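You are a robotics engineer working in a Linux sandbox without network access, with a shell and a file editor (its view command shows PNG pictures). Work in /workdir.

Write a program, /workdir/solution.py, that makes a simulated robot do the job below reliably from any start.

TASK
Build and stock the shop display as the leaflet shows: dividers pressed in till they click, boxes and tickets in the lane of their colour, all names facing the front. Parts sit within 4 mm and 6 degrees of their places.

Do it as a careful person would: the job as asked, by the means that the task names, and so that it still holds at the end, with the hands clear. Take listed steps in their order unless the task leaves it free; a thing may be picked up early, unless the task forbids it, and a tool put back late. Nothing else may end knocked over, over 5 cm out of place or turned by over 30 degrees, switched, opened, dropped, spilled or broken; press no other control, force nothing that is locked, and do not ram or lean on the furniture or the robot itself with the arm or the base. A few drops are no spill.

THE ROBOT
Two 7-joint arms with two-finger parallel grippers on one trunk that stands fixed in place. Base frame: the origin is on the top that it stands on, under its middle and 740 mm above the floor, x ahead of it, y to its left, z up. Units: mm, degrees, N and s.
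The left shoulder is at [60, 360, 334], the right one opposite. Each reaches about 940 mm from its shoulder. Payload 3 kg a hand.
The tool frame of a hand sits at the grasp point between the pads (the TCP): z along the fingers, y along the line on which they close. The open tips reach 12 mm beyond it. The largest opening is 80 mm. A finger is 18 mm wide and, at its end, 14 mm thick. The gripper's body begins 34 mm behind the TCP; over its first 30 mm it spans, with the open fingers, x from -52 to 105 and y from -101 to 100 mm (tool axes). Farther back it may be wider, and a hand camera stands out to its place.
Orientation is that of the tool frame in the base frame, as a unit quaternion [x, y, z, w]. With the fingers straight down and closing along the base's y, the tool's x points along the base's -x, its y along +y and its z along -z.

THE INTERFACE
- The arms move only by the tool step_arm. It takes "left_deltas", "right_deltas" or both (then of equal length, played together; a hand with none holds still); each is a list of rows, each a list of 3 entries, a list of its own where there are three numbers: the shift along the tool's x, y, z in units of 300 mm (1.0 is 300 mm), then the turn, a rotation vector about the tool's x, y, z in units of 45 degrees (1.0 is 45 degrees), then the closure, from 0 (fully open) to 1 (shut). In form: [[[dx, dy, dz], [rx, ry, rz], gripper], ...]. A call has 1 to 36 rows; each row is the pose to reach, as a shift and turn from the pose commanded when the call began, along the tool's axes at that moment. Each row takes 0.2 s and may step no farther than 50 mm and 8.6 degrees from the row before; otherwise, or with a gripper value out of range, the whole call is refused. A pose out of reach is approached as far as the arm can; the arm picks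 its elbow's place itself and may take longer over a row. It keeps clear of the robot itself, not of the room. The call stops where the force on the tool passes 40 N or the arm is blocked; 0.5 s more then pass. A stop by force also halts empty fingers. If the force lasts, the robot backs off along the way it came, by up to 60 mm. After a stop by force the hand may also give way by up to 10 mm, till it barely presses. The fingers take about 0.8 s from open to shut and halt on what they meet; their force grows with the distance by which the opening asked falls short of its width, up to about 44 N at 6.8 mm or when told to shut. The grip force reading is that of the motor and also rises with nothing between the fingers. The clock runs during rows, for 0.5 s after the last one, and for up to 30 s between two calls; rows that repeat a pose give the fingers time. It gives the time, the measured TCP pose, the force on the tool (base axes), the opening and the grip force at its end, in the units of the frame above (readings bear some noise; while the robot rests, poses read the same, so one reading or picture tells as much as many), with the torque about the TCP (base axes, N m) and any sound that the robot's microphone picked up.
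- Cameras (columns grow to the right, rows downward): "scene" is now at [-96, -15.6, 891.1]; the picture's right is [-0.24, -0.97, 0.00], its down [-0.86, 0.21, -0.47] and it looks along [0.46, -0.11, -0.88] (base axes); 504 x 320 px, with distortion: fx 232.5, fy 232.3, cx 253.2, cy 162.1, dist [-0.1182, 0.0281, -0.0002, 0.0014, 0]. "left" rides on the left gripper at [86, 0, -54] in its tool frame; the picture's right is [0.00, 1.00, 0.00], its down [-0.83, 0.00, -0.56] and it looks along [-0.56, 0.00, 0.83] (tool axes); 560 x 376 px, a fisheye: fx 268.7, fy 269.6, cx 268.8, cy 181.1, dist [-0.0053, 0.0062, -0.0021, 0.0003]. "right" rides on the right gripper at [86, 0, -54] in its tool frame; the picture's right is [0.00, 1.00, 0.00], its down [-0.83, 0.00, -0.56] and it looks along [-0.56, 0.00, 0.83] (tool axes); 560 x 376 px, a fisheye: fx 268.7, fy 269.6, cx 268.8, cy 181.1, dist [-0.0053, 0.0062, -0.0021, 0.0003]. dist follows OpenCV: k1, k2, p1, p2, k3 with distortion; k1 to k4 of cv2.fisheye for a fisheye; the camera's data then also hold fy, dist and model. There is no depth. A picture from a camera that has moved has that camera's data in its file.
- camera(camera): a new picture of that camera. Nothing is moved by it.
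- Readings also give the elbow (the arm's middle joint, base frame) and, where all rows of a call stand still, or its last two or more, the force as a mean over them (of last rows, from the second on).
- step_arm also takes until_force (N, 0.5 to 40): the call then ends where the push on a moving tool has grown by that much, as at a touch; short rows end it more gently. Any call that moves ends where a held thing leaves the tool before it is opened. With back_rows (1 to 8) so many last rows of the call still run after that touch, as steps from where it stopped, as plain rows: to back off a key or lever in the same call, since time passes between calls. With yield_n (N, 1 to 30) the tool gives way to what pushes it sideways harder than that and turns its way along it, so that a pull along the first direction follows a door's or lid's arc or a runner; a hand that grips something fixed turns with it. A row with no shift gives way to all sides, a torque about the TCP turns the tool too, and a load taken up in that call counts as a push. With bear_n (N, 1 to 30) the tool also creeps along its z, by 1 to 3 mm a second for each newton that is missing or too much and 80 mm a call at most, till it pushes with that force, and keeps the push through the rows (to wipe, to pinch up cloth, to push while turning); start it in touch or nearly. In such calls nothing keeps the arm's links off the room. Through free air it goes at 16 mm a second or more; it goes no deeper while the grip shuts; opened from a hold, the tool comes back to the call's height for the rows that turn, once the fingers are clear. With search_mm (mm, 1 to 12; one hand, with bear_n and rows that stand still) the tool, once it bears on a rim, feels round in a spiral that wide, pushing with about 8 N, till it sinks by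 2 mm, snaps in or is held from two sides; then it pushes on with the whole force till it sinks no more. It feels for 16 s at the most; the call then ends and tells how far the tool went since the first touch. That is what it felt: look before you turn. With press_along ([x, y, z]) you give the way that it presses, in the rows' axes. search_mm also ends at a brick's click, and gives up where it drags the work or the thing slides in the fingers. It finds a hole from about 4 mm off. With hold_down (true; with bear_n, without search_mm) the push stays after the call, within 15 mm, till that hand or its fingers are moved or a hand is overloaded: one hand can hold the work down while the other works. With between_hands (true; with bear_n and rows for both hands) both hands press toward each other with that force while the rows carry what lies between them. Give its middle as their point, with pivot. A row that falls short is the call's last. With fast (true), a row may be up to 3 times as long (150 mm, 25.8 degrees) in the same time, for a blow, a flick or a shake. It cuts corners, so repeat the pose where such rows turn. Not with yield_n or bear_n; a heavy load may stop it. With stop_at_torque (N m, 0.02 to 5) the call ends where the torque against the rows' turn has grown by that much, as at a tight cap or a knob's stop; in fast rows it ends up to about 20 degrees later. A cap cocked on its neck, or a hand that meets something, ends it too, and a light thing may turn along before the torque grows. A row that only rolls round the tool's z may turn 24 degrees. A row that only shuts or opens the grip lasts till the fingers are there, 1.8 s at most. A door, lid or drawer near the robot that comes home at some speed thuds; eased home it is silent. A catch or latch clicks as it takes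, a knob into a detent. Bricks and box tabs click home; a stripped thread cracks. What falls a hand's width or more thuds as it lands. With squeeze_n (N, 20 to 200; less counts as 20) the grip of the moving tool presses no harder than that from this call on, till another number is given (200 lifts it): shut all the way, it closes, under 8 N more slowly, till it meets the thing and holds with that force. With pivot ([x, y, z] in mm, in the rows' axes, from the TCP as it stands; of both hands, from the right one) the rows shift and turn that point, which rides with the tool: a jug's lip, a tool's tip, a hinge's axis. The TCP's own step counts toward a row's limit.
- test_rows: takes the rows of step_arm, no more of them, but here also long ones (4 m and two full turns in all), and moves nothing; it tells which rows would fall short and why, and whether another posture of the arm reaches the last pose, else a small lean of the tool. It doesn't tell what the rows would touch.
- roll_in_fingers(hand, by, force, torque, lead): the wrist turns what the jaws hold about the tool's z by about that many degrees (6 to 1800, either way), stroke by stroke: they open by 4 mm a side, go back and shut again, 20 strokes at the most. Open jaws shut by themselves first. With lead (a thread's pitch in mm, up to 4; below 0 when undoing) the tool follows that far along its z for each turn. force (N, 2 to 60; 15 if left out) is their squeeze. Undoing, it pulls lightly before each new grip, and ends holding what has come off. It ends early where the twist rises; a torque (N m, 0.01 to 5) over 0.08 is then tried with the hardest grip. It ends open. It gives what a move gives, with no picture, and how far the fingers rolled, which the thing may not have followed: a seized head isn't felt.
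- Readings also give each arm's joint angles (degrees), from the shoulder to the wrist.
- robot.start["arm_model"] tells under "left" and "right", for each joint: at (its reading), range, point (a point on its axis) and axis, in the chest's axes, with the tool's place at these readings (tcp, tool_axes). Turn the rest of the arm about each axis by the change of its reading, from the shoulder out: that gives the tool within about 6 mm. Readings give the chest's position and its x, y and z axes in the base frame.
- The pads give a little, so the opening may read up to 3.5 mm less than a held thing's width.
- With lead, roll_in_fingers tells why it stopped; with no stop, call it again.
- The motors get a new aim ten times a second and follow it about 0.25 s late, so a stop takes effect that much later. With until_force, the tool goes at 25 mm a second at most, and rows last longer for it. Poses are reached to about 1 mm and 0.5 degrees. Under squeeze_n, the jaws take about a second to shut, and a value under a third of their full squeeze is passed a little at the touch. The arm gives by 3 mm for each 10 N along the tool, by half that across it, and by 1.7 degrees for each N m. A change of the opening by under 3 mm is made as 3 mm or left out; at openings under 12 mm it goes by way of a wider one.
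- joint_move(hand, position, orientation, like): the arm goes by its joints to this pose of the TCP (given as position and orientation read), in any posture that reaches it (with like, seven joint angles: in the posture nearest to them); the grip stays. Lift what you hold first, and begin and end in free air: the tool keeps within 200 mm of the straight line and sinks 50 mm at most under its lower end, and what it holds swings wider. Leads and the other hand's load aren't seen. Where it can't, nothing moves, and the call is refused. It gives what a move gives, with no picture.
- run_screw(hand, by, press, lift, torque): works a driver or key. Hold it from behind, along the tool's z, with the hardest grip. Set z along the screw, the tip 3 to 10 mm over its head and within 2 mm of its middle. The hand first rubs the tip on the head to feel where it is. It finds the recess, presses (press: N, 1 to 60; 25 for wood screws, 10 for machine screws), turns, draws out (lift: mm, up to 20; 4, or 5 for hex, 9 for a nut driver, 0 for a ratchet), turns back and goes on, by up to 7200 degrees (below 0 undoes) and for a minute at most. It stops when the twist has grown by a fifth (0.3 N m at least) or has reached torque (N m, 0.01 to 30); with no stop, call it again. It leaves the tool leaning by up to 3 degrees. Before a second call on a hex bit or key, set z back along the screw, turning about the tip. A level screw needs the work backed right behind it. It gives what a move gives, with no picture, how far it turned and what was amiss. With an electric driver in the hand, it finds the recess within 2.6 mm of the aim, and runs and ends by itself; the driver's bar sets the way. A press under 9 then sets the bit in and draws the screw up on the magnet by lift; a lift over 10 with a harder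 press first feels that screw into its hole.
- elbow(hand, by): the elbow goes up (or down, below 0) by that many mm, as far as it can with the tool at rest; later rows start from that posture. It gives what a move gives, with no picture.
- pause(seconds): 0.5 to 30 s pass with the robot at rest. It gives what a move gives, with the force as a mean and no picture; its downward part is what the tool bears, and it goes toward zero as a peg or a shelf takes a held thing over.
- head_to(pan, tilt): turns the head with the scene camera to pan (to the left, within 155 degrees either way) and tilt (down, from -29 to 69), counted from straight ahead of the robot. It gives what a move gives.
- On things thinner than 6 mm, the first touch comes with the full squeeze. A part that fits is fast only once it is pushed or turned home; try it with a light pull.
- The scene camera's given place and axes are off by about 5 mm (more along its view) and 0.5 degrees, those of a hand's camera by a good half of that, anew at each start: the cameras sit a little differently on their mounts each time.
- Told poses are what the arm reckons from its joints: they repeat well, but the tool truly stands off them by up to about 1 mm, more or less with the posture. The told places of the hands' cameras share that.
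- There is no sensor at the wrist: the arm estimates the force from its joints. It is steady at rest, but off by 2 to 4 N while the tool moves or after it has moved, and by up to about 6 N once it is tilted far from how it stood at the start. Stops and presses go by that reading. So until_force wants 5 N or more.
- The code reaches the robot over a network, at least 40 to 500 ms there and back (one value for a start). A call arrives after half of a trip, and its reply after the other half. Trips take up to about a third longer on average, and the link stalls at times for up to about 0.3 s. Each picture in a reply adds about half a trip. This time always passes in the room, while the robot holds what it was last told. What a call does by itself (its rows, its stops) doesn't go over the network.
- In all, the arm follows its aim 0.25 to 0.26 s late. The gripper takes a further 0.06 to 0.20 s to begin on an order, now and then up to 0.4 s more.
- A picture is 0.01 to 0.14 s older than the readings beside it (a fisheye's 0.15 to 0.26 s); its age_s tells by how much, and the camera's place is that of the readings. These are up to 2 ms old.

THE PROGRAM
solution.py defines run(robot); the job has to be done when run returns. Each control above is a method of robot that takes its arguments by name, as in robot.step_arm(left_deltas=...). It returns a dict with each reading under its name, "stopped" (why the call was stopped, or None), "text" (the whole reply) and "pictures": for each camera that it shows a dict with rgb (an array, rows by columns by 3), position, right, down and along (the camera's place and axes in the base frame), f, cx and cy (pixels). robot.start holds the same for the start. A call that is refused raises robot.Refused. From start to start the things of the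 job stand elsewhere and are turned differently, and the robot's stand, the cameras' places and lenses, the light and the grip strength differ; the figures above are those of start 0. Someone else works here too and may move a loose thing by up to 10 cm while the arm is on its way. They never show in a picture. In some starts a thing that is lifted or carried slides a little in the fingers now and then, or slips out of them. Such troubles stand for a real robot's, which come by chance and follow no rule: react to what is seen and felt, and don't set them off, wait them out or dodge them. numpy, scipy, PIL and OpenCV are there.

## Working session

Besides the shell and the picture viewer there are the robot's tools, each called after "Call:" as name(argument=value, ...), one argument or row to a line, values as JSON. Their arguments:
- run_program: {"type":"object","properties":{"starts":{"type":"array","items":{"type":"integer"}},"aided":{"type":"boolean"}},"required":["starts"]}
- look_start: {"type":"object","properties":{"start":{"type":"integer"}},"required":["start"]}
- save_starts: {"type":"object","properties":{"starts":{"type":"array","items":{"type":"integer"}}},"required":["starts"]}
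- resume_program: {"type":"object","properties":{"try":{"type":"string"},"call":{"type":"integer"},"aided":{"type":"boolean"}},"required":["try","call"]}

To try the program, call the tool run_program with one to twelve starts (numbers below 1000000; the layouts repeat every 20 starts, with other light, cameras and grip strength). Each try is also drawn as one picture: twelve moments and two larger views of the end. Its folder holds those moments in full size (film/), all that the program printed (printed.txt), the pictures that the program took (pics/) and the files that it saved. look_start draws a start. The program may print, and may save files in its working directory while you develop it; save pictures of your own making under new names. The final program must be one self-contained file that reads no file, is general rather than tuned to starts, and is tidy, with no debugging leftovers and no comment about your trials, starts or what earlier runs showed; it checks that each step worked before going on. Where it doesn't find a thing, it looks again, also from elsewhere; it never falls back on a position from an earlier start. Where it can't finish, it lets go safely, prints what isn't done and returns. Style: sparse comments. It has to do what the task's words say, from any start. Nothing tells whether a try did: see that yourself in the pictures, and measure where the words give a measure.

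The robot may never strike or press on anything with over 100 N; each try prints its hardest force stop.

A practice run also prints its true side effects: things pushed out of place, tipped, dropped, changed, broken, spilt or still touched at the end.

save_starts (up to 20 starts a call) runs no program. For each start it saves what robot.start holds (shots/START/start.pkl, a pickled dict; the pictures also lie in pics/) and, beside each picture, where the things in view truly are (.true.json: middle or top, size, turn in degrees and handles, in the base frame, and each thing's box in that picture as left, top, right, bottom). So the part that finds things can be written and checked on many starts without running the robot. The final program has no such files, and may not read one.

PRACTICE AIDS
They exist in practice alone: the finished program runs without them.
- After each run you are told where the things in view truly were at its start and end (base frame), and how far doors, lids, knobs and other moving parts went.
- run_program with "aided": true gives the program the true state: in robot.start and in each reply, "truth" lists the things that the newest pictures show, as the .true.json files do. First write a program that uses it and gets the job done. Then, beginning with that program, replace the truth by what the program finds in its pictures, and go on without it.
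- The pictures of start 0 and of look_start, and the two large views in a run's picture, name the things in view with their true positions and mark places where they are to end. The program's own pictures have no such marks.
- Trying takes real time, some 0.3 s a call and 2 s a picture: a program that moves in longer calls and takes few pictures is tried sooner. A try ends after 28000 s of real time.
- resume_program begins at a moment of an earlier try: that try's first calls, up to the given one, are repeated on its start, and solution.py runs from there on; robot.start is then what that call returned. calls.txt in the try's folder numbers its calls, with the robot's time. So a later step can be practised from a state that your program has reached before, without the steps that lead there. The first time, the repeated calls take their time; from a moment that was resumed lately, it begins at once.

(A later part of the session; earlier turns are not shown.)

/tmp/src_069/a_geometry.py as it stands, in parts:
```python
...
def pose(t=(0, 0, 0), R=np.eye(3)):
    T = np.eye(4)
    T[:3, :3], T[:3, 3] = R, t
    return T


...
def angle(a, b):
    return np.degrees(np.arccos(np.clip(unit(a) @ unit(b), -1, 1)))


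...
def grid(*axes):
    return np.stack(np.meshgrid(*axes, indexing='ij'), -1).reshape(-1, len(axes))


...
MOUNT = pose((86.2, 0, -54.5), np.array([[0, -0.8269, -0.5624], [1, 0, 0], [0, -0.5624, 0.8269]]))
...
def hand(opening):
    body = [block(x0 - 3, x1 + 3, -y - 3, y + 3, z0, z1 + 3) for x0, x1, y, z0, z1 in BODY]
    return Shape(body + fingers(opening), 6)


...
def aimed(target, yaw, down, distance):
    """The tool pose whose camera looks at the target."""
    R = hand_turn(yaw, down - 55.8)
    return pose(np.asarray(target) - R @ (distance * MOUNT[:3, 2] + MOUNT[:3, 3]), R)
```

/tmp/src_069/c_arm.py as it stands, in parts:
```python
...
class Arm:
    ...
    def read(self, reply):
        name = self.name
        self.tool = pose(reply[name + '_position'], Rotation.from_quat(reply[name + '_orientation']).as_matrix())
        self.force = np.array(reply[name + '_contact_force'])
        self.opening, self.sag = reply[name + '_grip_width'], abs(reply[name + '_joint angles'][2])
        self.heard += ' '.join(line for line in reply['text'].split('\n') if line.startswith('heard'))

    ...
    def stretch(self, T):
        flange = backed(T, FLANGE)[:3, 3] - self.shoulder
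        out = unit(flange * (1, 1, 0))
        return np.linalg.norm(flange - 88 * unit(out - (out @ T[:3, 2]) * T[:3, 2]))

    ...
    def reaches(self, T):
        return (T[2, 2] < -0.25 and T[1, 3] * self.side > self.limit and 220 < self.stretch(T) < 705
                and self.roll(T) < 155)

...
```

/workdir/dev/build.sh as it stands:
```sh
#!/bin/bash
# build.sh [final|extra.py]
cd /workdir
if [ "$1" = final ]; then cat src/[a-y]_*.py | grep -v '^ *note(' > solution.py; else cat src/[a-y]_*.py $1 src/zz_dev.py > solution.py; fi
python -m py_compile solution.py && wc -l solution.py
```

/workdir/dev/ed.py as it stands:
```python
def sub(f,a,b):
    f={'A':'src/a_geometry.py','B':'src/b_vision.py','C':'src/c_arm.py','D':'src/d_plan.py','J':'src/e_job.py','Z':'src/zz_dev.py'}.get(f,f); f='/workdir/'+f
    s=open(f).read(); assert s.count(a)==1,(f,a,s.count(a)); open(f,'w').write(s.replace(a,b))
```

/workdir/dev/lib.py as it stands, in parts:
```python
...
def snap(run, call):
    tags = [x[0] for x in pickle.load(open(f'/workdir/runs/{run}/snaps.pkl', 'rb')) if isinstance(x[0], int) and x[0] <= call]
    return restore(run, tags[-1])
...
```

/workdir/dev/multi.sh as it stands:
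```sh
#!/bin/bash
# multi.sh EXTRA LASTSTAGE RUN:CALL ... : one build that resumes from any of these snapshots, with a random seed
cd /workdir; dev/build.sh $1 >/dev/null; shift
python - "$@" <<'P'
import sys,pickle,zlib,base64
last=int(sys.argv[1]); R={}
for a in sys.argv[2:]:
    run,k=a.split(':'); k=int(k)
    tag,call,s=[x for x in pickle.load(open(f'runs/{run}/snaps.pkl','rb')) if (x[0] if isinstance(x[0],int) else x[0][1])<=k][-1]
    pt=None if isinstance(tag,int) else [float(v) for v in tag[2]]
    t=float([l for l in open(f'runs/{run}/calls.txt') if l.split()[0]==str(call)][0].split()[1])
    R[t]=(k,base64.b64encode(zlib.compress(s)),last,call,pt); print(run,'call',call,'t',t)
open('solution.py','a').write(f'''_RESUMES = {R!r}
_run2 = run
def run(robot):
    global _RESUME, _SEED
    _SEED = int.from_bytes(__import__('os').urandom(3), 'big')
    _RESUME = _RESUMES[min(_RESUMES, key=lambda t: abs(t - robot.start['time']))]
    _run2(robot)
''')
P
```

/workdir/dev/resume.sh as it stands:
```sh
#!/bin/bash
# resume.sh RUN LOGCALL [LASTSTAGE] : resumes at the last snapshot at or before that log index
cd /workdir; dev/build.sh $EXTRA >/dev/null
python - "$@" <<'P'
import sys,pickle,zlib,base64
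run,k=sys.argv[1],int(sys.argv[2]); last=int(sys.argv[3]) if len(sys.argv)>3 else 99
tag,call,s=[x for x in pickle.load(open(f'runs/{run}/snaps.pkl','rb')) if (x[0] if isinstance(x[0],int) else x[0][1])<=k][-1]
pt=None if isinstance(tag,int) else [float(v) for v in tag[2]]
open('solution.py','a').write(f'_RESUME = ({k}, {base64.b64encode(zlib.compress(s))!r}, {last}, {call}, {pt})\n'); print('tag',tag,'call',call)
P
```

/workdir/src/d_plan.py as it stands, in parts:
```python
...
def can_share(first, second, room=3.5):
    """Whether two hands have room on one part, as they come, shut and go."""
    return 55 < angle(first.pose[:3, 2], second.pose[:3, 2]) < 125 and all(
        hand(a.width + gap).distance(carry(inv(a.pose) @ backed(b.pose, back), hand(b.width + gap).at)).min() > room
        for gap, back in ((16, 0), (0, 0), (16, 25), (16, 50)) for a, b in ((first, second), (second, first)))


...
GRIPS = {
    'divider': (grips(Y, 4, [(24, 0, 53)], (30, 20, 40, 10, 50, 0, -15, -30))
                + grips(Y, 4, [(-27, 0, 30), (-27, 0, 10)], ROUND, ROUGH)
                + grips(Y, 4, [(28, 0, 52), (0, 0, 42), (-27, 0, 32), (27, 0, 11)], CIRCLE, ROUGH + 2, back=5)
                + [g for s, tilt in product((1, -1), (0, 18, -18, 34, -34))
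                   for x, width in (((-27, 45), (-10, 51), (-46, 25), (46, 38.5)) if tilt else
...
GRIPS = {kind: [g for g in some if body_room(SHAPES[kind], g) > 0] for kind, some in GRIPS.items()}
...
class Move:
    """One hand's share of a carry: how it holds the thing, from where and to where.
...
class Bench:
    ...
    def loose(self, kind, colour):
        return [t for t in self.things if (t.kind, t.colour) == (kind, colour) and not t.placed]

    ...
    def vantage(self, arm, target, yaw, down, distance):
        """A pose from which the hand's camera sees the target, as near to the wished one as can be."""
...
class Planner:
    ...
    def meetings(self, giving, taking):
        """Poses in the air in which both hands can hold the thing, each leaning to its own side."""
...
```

```bash
cd /workdir && ls runs | tail -12 && grep -n "STEP\|TROUBLE\|sweep\|front\|stock" runs/069_start287/notes.txt | cut -c1-260 | head -60
```

```text
065_start281
066_start274
067_start274
068_start274
069_start282
069_start283
069_start284
069_start285
069_start286
069_start287
069_start288
069_start289
2:[28] stock [('teal box', array([387.,  30.,  46.]), -10, 0.88, 0.4), ('teal box', array([287., 200.,  45.]), 6, 0.81, 0.19), ('orange box', array([393., 216.,  45.]), -42, 0.87, 0.8), ('orange box', array([287., 115.,  46.]), 70, 0.84, 0.82), ('purple box', 
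4:[60] stock [('panel', array([ 410., -411.,   86.]), 0, 0.92, 0.6), ('divider', array([ 233., -495.,   42.]), 0, 0.83, 0.81), ('divider', array([ 233., -383.,   42.]), 0, 0.82, 0.88), ('divider', array([ 233., -439.,   42.]), 0, 0.79, 0.71), ('divider', array
5:[60] STEP ('divider', 'divider', (0, 81.0, 9)) 1
14:[77] STEP ('divider', 'divider', (0, 27.0, 9)) 1
23:[97] STEP ('divider', 'divider', (0, -27.0, 9)) 1
32:[117] STEP ('divider', 'divider', (0, -81.0, 9)) 1
37:[133] TROUBLE the held thing left the tool
38:[147] stock [('panel', array([ 410., -411.,   86.]), 0, 0.92, 0.6), ('rail', array([ 339., -411.,   26.]), 0, 0.9, 0.54), ('divider', array([ 272., -386.,   26.]), -88, 0.96, 0.59)]
39:[147] STEP ('divider', 'divider', (0, -81.0, 9)) 2
40:[159] front divider 0.5939064719226631 0.6310734317352688 0.9522093059833074 [-0.07  1.51  0.19] <err [ 0.  -1.4  0.4] yaw 2 tilt 90>
43:[168] sweep divider [-0.18 51.   -0.08] [ 268.3 -426.9   39.1] [ 0.5 -1.4 -0.5] <err [-0.5 -0.7 -0.4] yaw 2 tilt 90>
44:[169] sweep divider [-0.18 51.   -0.08] [ 268.4 -426.9   39.2] [ 0.5 -1.4 -0.5] <err [-0.5 -0.7 -0.4] yaw 2 tilt 90>
45:[170] sweep divider [-0.18 51.   -0.08] [ 268.8 -398.2   39. ] [ 0.  -4.4  0.1] <err [ -5.5 -19.7   1.6] yaw -10 tilt 87>
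46:[171] sweep divider [-0.18 51.   -0.08] [ 268.8 -398.6   40. ] [-0.5 -4.5  0.3] <err [ -5.5 -19.7   1.6] yaw -15 tilt 86>
47:[184] stock [('panel', array([ 410., -411.,   86.]), 0, 0.92, 0.6), ('rail', array([ 339., -411.,   26.]), 0, 0.9, 0.54), ('divider', array([ 272., -361.,   11.]), 92, 0.96, 0.63)]
48:[184] STEP ('divider', 'divider', (0, -81.0, 9)) 3
49:[184] front divider 0.6310734317352688 0.0 0.0 [0. 0. 0.] <err [ -4.6   5.  -13. ] yaw 166 tilt 86>
50:[184] TROUBLE no hand can get at it
52:[201] stock [('panel', array([ 410., -411.,   86.]), 0, 0.92, 0.6), ('rail', array([ 339., -411.,   26.]), 0, 0.9, 0.54), ('divider', array([ 272., -361.,   11.]), 92, 0.96, 0.63)]
53:[201] STEP ('divider', 'divider', (0, -81.0, 9)) 4
54:[201] TROUBLE no hand can get at it
56:[218] stock [('panel', array([ 410., -411.,   86.]), 0, 0.92, 0.6), ('rail', array([ 339., -411.,   26.]), 0, 0.9, 0.54), ('divider', array([ 272., -361.,   11.]), 92, 0.96, 0.63)]
57:[218] STEP ('divider', 'divider', (0, -81.0, 9)) 5
58:[218] TROUBLE no hand can get at it
60:[235] stock [('panel', array([ 410., -411.,   86.]), 0, 0.92, 0.6), ('rail', array([ 339., -411.,   26.]), 0, 0.9, 0.54), ('divider', array([ 272., -361.,   11.]), 92, 0.96, 0.63)]
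61:[235] STEP ('divider', 'divider', (0, -81.0, 9)) 6
62:[235] TROUBLE no hand can get at it
64:[252] stock [('panel', array([ 410., -411.,   86.]), 0, 0.92, 0.6), ('rail', array([ 339., -411.,   26.]), 0, 0.9, 0.54), ('divider', array([ 272., -361.,   11.]), 92, 0.96, 0.63)]
```

```bash
cd /workdir && python - <<'P'
import sys; sys.path.insert(0,'dev')
from ed import sub
sub('D', """            spans = (Move(other, a.thing, grip, grip.width + 16, self.doubts[other, grip] + grip.cost / 2)
                     for grip in GRIPS[a.thing.kind] if not grip.sink and can_share(a.grip, grip, 5))
            spans = [replace(b, start=T) for b in islice(spans, 24) for T in islice(self.meetings(a, b), 1)]
""", """            spans = (Move(other, a.thing, grip, grip.width + 16, self.doubts[other, grip] + grip.cost / 2 + cost)
                     for room, cost in ((5, 0), (3.5, 3)) for grip in GRIPS[a.thing.kind]
                     if not grip.sink and can_share(a.grip, grip, room))
            spans = [replace(b, start=T) for b in islice(spans, 32) for T in islice(self.meetings(a, b), 1)]
""")
sub('D', "changes = grid([0, 20, -20, 45, -45, 90, -90], [0, 10, -10, 20, -20], [0, 40, 80, -30])",
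 "changes = grid([0, 20, -20, 45, -45, 70, -70, 90, -90, 135, -135], [0, 10, -10, 20, -20], [0, 40, 80, -30])")
P
cat > /tmp/t.py <<'P'
exec(open('/workdir/dev/lib.py').read())
job = snap('069_start287', 184)
t = job.bench.loose('divider','divider')[0]
facing = t.pose[:3, :3] @ (-Y + 0.1 * Z)
yaw = np.degrees(np.arctan2(facing[1], facing[0]))
for turn, down in ((15, 55), (165, 55), (-60, 70)):
    t0=time.time()
    T = job.bench.vantage(job.right, t.middle, yaw+turn, down, 170)
    print(yaw+turn, None if T is None else (T[:3,3], (T@MOUNT)[:3,3]-t.middle, angle(T[:3,2],-Z)), time.time()-t0)
for yaw in range(-180,180,30):
    print(yaw, [(d, b) for d in (45,55,65,75,85,95) for b in (170,210,250,290) if (lambda T: job.right.reaches(T) and job.right.stretch(T)>228 and all(job.bench.room(hand(g), T) > 15 for g in (80,40,0)))(aimed(t.middle,yaw,d,b))])
P
python /tmp/t.py
```

```text
-75.74662194516739 None 0.06202411651611328
74.25337805483261 None 0.04100990295410156
-150.7466219451674 (array([ 291.44, -366.39,  132.76]), array([-35.17,   9.92, 206.8 ]), np.float64(24.2000002549778)) 0.05517435073852539
-180 [(45, 250)]
-150 []
-120 []
-90 []
-60 [(85, 290), (95, 290)]
-30 [(85, 250), (85, 290), (95, 290)]
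0 [(85, 250), (85, 290), (95, 290)]
30 [(85, 250), (85, 290), (95, 290)]
60 [(85, 290), (95, 290)]
90 []
120 [(45, 290)]
150 []
```

```bash
cd /workdir && python - <<'P'
import sys; sys.path.insert(0,'dev')
from ed import sub
sub('D', "changes = grid([0, 20, -20, 45, -45, 70, -70, 90, -90, 135, -135], [0, 10, -10, 20, -20], [0, 40, 80, -30])",
 "changes = grid([0, 20, -20, 45, -45, 90, -90], [0, 10, -10, 20, -20, 30], [0, 40, 80, 120, -30])")
P
python /tmp/t.py | head -3; : > /tmp/empty.py; dev/multi.sh /tmp/empty.py 0 069_start287:147
```

```text
-75.74662194516739 (array([ 287.51, -383.17,  170.42]), array([-12.32,  18.09, 249.05]), np.float64(29.200000205037483)) 0.08025026321411133
74.25337805483261 (array([ 288.08, -339.3 ,  170.42]), array([-12.78, -17.76, 249.05]), np.float64(29.20000020503747)) 0.02116227149963379
-150.7466219451674 (array([ 366.43, -345.72,  187.58]), array([184.07,  29.99, 222.09]), np.float64(5.800001128132915)) 0.013617277145385742
069_start287 call 147 t 297.8
```

Call:
resume_program(
  try="069_start287",
  call=147,
  aided=true,
)

```text
start 287: the program ran to its end; ended at 459 s after 76 calls; force stops 0; side effects: none; picture: runs/070_start287/film.png
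truly, at the start (base frame, mm): front rail middle [340.0, -410.0, 26.0], turned -90.0 degrees; back panel middle [410.0, -410.0, 85.0], turned -90.0 degrees; teal floss box middle [288.0, 200.0, 45.0], turned -84.0 degrees; teal floss box middle [388.0, 30.0, 45.0], turned -100.0 degrees; teal price ticket middle [203.0, 120.0, 28.0], turned -90.0 degrees; orange plaster box middle [288.0, 115.0, 45.0], turned -20.0 degrees; orange plaster box middle [394.0, 216.0, 45.0], turned -131.0 degrees; orange price ticket middle [203.0, 40.0, 28.0], turned -90.0 degrees; purple cotton bud box middle [288.0, 30.0, 45.0], turned -98.0 degrees; purple cotton bud box middle [388.0, 115.0, 45.0], turned -76.0 degrees; purple price ticket middle [203.0, 200.0, 28.0], turned -90.0 degrees; lane divider middle [233.0, -325.0, 42.0], turned -90.0 degrees; lane divider middle [233.0, -381.0, 42.0], turned -90.0 degrees; lane divider middle [233.0, -437.0, 42.0], turned -90.0 degrees; lane divider middle [233.0, -493.0, 42.0], turned -90.0 degrees; display leaflet middle [566.0, 143.0, 133.0], turned -88.0 degrees
truly, at the end (base frame, mm): front rail middle [340.0, -410.0, 26.0], turned -90.0 degrees; back panel middle [410.0, -410.0, 85.0], turned -90.0 degrees; teal floss box middle [288.0, 200.0, 45.0], turned -84.0 degrees; teal floss box middle [388.0, 30.0, 45.0], turned -100.0 degrees; teal price ticket middle [203.0, 120.0, 28.0], turned -90.0 degrees; orange plaster box middle [288.0, 115.0, 45.0], turned -20.0 degrees; orange plaster box middle [394.0, 216.0, 45.0], turned -131.0 degrees; orange price ticket middle [203.0, 40.0, 28.0], turned -90.0 degrees; purple cotton bud box middle [288.0, 30.0, 45.0], turned -98.0 degrees; purple cotton bud box middle [388.0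, 115.0, 45.0], turned -76.0 degrees; purple price ticket middle [203.0, 200.0, 28.0], turned -90.0 degrees; lane divider middle [302.0, -59.0, 51.0], turned -90.0 degrees; lane divider middle [302.0, -113.0, 51.0], turned -90.0 degrees; lane divider middle [303.0, -167.0, 51.0], turned -90.0 degrees; lane divider middle [303.0, -221.0, 51.0], turned -90.0 degrees; display base middle [302.0, -140.0, 34.0], turned -90.0 degrees
```

```bash
cd /workdir && dev/resume.sh 069_start289 372 3
```

```text
tag 372 call 372
```

Call:
resume_program(
  try="069_start289",
  call=372,
  aided=true,
)

```text
start 289: the program ran to its end; ended at 949 s after 84 calls; force stops 0; side effects: none; picture: runs/071_start289/film.png
truly, at the start (base frame, mm): front rail middle [390.0, -260.0, 26.0], turned -90.0 degrees; back panel middle [460.0, -260.0, 85.0], turned -90.0 degrees; teal floss box middle [338.0, 350.0, 45.0], turned -84.0 degrees; teal floss box middle [438.0, 180.0, 45.0], turned -100.0 degrees; teal price ticket middle [253.0, 270.0, 28.0], turned -90.0 degrees; orange plaster box middle [337.0, 253.0, 45.0], turned -41.0 degrees; orange plaster box middle [438.0, 350.0, 45.0], turned -90.0 degrees; orange price ticket middle [253.0, 190.0, 28.0], turned -90.0 degrees; purple cotton bud box middle [338.0, 180.0, 45.0], turned -98.0 degrees; purple cotton bud box middle [438.0, 265.0, 45.0], turned -76.0 degrees; purple price ticket middle [253.0, 350.0, 28.0], turned -90.0 degrees; lane divider middle [283.0, -175.0, 42.0], turned -90.0 degrees; lane divider middle [283.0, -231.0, 42.0], turned -90.0 degrees; lane divider middle [283.0, -287.0, 42.0], turned -90.0 degrees; lane divider middle [283.0, -343.0, 42.0], turned -90.0 degrees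; display leaflet middle [613.0, 334.0, 133.0], turned -89.0 degrees
truly, at the end (base frame, mm): front rail middle [307.0, 10.0, 35.0], turned -90.0 degrees; back panel middle [459.0, -261.0, 85.0], turned -90.0 degrees; teal floss box middle [373.0, 62.0, 90.0], turned -91.0 degrees; teal floss box middle [331.0, 63.0, 66.0], turned -91.0 degrees; teal price ticket middle [253.0, 270.0, 28.0], turned -90.0 degrees; orange plaster box middle [329.0, 10.0, 66.0], turned -90.0 degrees; orange plaster box middle [373.0, 10.0, 90.0], turned -90.0 degrees; orange price ticket middle [253.0, 190.0, 28.0], turned -90.0 degrees; purple cotton bud box middle [373.0, -45.0, 90.0], turned -90.0 degrees; purple cotton bud box middle [329.0, -44.0, 66.0], turned -91.0 degrees; purple price ticket middle [253.0, 350.0, 28.0], turned -90.0 degrees; lane divider middle [353.0, 91.0, 51.0], turned -91.0 degrees; lane divider middle [353.0, 37.0, 51.0], turned -91.0 degrees; lane divider middle [352.0, -71.0, 51.0], turned -91.0 degrees; lane divider middle [352.0, -17.0, 51.0], turned -90.0 degrees; display base middle [352.0, 10.0, 34.0], turned -90.0 degrees
```

```bash
cd /workdir && cat src/a_geometry.py
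```

```text
"""Builds and stocks the shop display: dividers, rail, boxes, back panel, tickets."""
from collections import Counter
from contextlib import suppress
from dataclasses import dataclass, replace
from functools import lru_cache
from itertools import islice, pairwise, product

import cv2
import numpy as np
from scipy.ndimage import binary_fill_holes, gaussian_filter1d
from scipy.spatial.transform import Rotation

X, Y, Z = np.eye(3)
DOWN = np.diag([-1.0, 1.0, -1.0])


class Trouble(Exception):
    """A step did not work; the caller looks again and retries."""


class Blocked(Trouble):
    """The arm cannot get there."""


class Misfit(Trouble):
    """A part does not fit where the base is thought to be."""


# ---------------------------------------------------------------- geometry

def rot(v):
    return cv2.Rodrigues(np.radians(np.asarray(v, float)))[0]


def rotvec(R):
    return Rotation.from_matrix(R[:3, :3]).as_rotvec(degrees=True)


def pose(t=(0, 0, 0), R=np.eye(3)):
    T = np.eye(4)
    T[:3, :3], T[:3, 3] = R, t
    return T


def inv(T):
    return pose(-T[:3, :3].T @ T[:3, 3], T[:3, :3].T)


def carry(T, points):
    return np.asarray(points, float) @ T[:3, :3].T + T[:3, 3]


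def shifted(T, d):
    return pose(T[:3, 3] + d, T[:3, :3])


def at_height(T, z):
    return shifted(T, Z * (z - T[2, 3]))


def backed(T, distance):
    return shifted(T, -distance * T[:3, 2])


def raised(tool, distance):
    """The tool, drawn up along the plane of its pads."""
    return shifted(tool, distance * unit(Z - tool[2, 1] * tool[:3, 1]))


def twist(v, about=np.zeros(3)):
    """Shift by v[:3] and turn by v[3:] about a point."""
    R = rot(v[3:])
    return pose(about + v[:3] - R @ about, R)


def unit(v):
    return v / (np.linalg.norm(v, axis=-1, keepdims=True) + 1e-9)


def cross(a, b):
    return np.array([a[1] * b[2] - a[2] * b[1], a[2] * b[0] - a[0] * b[2], a[0] * b[1] - a[1] * b[0]])


def angle(a, b):
    return np.degrees(np.arccos(np.clip(unit(a) @ unit(b), -1, 1)))


def heading(T):
    return np.degrees(np.arctan2(-T[0, 1], T[1, 1]))


def skew(T, frame):
    """How far T is from standing square to the frame, whichever way round."""
    return (heading(T) - heading(frame) + 90) % 180 - 90


def grid(*axes):
    return np.stack(np.meshgrid(*axes, indexing='ij'), -1).reshape(-1, len(axes))


class Prism:
    """A convex, anticlockwise (x, z) outline drawn out along y."""

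    def __init__(self, outline, y0, y1):
        y0, y1 = sorted((y0, y1))
        p = np.array(outline, float)
        n = len(p)
        self.corners = np.array([(x, y, z) for y in (y0, y1) for x, z in p])
        side = np.roll(p, -1, 0) - p
        self.normals = np.r_[unit(np.c_[side[:, 1], np.zeros(n), -side[:, 0]]), [-Y, Y]]
        self.offsets = np.r_[(self.normals[:n] * self.corners[:n]).sum(1), -y0, y1]
        self.edges = [e for i in range(n) for e in (
            (i, (i + 1) % n, i, n), (n + i, n + (i + 1) % n, i, n + 1), (i, n + i, i, (i - 1) % n))]


def block(x0, x1, y0, y1, z0, z1):
    (x0, x1), (z0, z1) = sorted((x0, x1)), sorted((z0, z1))
    return Prism([(x0, z0), (x1, z0), (x1, z1), (x0, z1)], y0, y1)


def drum(radius, y0, y1, middle=(0, 0)):
    turns = np.arange(16) * np.pi / 8
    return Prism(radius * np.c_[np.cos(turns), np.sin(turns)] + middle, y0, y1)


class Shape:
    """A union of prisms, with sample points on its edges."""

    def __init__(self, prisms, step=None):
        self.prisms = prisms
        corners = np.concatenate([p.corners for p in prisms])
        self.lo, self.hi = corners.min(0), corners.max(0)
        self.middle, self.radius = (self.lo + self.hi) / 2, np.linalg.norm(self.hi - self.lo) / 2
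        self.corners = grid(*zip(self.lo, self.hi))
        if step:
            self.sample_edges(step)

    def distance(self, points):
        return np.min([(points @ p.normals.T - p.offsets).max(-1) for p in self.prisms], 0)

    def sample_edges(self, step):
        rows = []
        for p in self.prisms:
            for a, b, f, g in p.edges:
                a, b = p.corners[a], p.corners[b]
                n = max(2, int(np.linalg.norm(b - a) / step))
                rows += [(a + (b - a) * (k + 0.5) / n, unit(b - a), p.normals[f], p.normals[g])
                         for k in range(n)]
        at, along, f, g = np.array(rows).transpose(1, 0, 2)
        t = (np.arange(24) + 0.5) * np.pi / 12
        ring = np.cos(t)[:, None, None] * f + np.sin(t)[:, None, None] * np.cross(along, f)
        buried = (self.distance(at + 0.2 * ring) < 0).sum(0)
        keep = (buried != 12) & (buried < 24)
        self.at, self.along, self.faces = at[keep], along[keep], np.stack([f, g])[:, keep]
        self.convex = buried[keep] < 12

    def hides(self, eye, points):
        d = points - eye
        near = 1 - 0.4 / np.linalg.norm(d, axis=1)
        hidden = np.zeros(len(points), bool)
        if not (np.linalg.norm(np.cross(unit(d), self.middle - eye), axis=1) < self.radius).any():
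            return hidden
        for p in self.prisms:
            rate = d @ p.normals.T + 1e-9
            t = (p.offsets - 0.05 - p.normals @ eye) / rate
            enter = np.where(rate < 0, t, -np.inf).max(1)
            leave = np.where(rate > 0, t, np.inf).min(1)
            hidden |= (enter < leave) & (enter < near) & (leave > 0)
        return hidden


# The kit. A part's x runs to its back, y to the left, z up from its foot.
LANES = {'teal': 54.0, 'orange': 0.0, 'purple': -54.0}
SLOTS = (81.0, 27.0, -27.0, -81.0)
KIT = {('panel', 'panel'): 1, **{('box', c): 2 for c in LANES}, **{('ticket', c): 1 for c in LANES},
       ('divider', 'divider'): 4, ('rail', 'rail'): 1}
BOARD = 9.0


def notched(height):
    cuts = [-91] + [y + s * 2.5 for y in sorted(SLOTS) for s in (-1, 1)] + [91]
    return [block(-2, 2, -91, 91, 14.3, height)] + [
        block(-2, 2, a, b, 0, 14.3) for a, b in zip(cuts[::2], cuts[1::2])]


def lane(y):
    return [block(-39.2, -6.2, y - 23.6, y + 23.6, 9, 21), block(-6.2, 39.2, y - 24.5, y + 24.5, 9, 44.4),
            block(-6.2, 1.6, y - 21.6, y + 21.6, 44.4, 50)]


BASE = Shape(
    [block(-62, 62, -96, 96, 0, 9)] + [b for y in LANES.values() for b in lane(y)]
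    + [block(-39.2, 39.2, s * 84.6, s * 91, 9, 21) for s in (1, -1)]
    + [block(s * 53, s * 58, y - 2.8, y + 2.8, 9, 17) for s in (1, -1) for y in SLOTS], 4)
LABEL = block(-133, -113, -82, 82, -1, 0)
DIVIDER = Shape(
    [Prism([(-39.5, 0), (39.5, 0), (39.5, 60), (34.6, 66), (-35.8, 41.8), (-39.5, 35.5)], -2, 2),
     block(-44.5, -39.5, -2, 2, 0, 14), block(39.5, 44.5, -2, 2, 0, 14),
     block(-52, -44.5, -2, 2, 0, 25.2), block(44.5, 52, -2, 2, 0, 38.5)], 2)
RAIL = Shape(notched(34) + [b for y in LANES.values() for b in (
    block(-9, -6, y - 23.5, y + 23.5, 0, 14), block(-6, -2, y - 23.5, y + 23.5, 0, 3))], 2.5)
FRAMED_RAIL = Shape(RAIL.prisms + [block(x, x + 3, -95, 95, 0, 4) for x in (-13, 3)]
                    + [block(-10, 3, y, y + 3, 0, 4) for y in (-95, 92)], 2.5)
PANEL = Shape(notched(152), 3)
BOX = Shape([block(-12.75, 12.75, -22.75, 22.75, 0, 71.8)], 2)
TICKET = Shape([block(-1.5, 1.5, -20, 20, 0, 38)], 1.5)
SHAPES = {
    'base': BASE, 'divider': DIVIDER, 'rail': RAIL, 'panel': PANEL, 'box': BOX, 'ticket': TICKET,
    'divider holder': Shape([block(a * 22, a * 38, b * 3, b * 7.4, 0, 14) for a in (1, -1) for b in (1, -1)], 2),
    'ticket holder': Shape([block(a * 2.4, a * 6.5, -18.6, 18.6, 0, 11.7) for a in (1, -1)], 1.5),
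    'panel holder': Shape([block(a * 3, a * 8, b * 46, b * 64, 0, 14) for a in (1, -1) for b in (1, -1)], 2),
    # The kit's board and the shop's furniture, seen from the base.
    'board': Shape([block(-140, 140, -400, 400, -9, -2)], 10),
    'furniture': Shape([Prism([(149, -9), (400, -9), (400, 265), (349, 265)], 60, 600),
                        drum(59, -640, -50, (310, 78)), block(243, 380, -75, -5, -9, -4),
                        Prism([(248, -9), (372, -9), (328, 98), (292, 98)], -55, -25),
                        block(-400, 600, -700, -640, -9, 900)], 15),
    'column': Shape([drum(106, 0, 480)], 40),
    'unseen': Shape([block(-150, 150, 140, 440, 0, 75), block(-150, 150, -440, -140, 0, 70),
                     block(85, 130, -440, -165, 0, 155)], 20),
    'pole': Shape([block(-60, 65, -60, 60, 0, 900)], 20)}

# The hand, in the tool's frame.
BODY = [(-19, 19, 101, -64, -34), (-25, 25, 101, -100, -64), (-52, -19, 25, -82, -42), (74, 105, 16, -86, -47),
        (25, 74, 8, -98, -68), (-45, 45, 45, -220, -100)]
MOUNT = pose((86.2, 0, -54.5), np.array([[0, -0.8269, -0.5624], [1, 0, 0], [0, -0.5624, 0.8269]]))


def fingers(opening, grow=0.0):
    return [block(-x - grow, x + grow, s * (opening / 2 + y0 - grow), s * (opening / 2 + y1 + grow),
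                  z0 - grow, z1 + grow)
            for s in (1, -1) for x, y0, y1, z0, z1 in (
                (9, 0, 14, -6, 12), (10, 6, 21, -14, -6), (10.5, 8, 27, -34, -14))]


@lru_cache(None)
def hand(opening):
    body = [block(x0 - 3, x1 + 3, -y - 3, y + 3, z0, z1 + 3) for x0, x1, y, z0, z1 in BODY]
    return Shape(body + fingers(opening), 6)


def hand_turn(yaw, tilt=0.0):
    """Fingers down, turned by yaw; a positive tilt lifts the camera's side."""
    return rot(Z * yaw) @ rot(Y * tilt) @ DOWN


def fingertip(R, way):
    """From the TCP to the point of the shut fingertips that leads along that way."""
    return R @ (9 * np.clip(20 * R[:, 0] @ way, -1, 1), 0, 12)


def aimed(target, yaw, down, distance):
    """The tool pose whose camera looks at the target."""
    R = hand_turn(yaw, down - 55.8)
    return pose(np.asarray(target) - R @ (distance * MOUNT[:3, 2] + MOUNT[:3, 3]), R)
```

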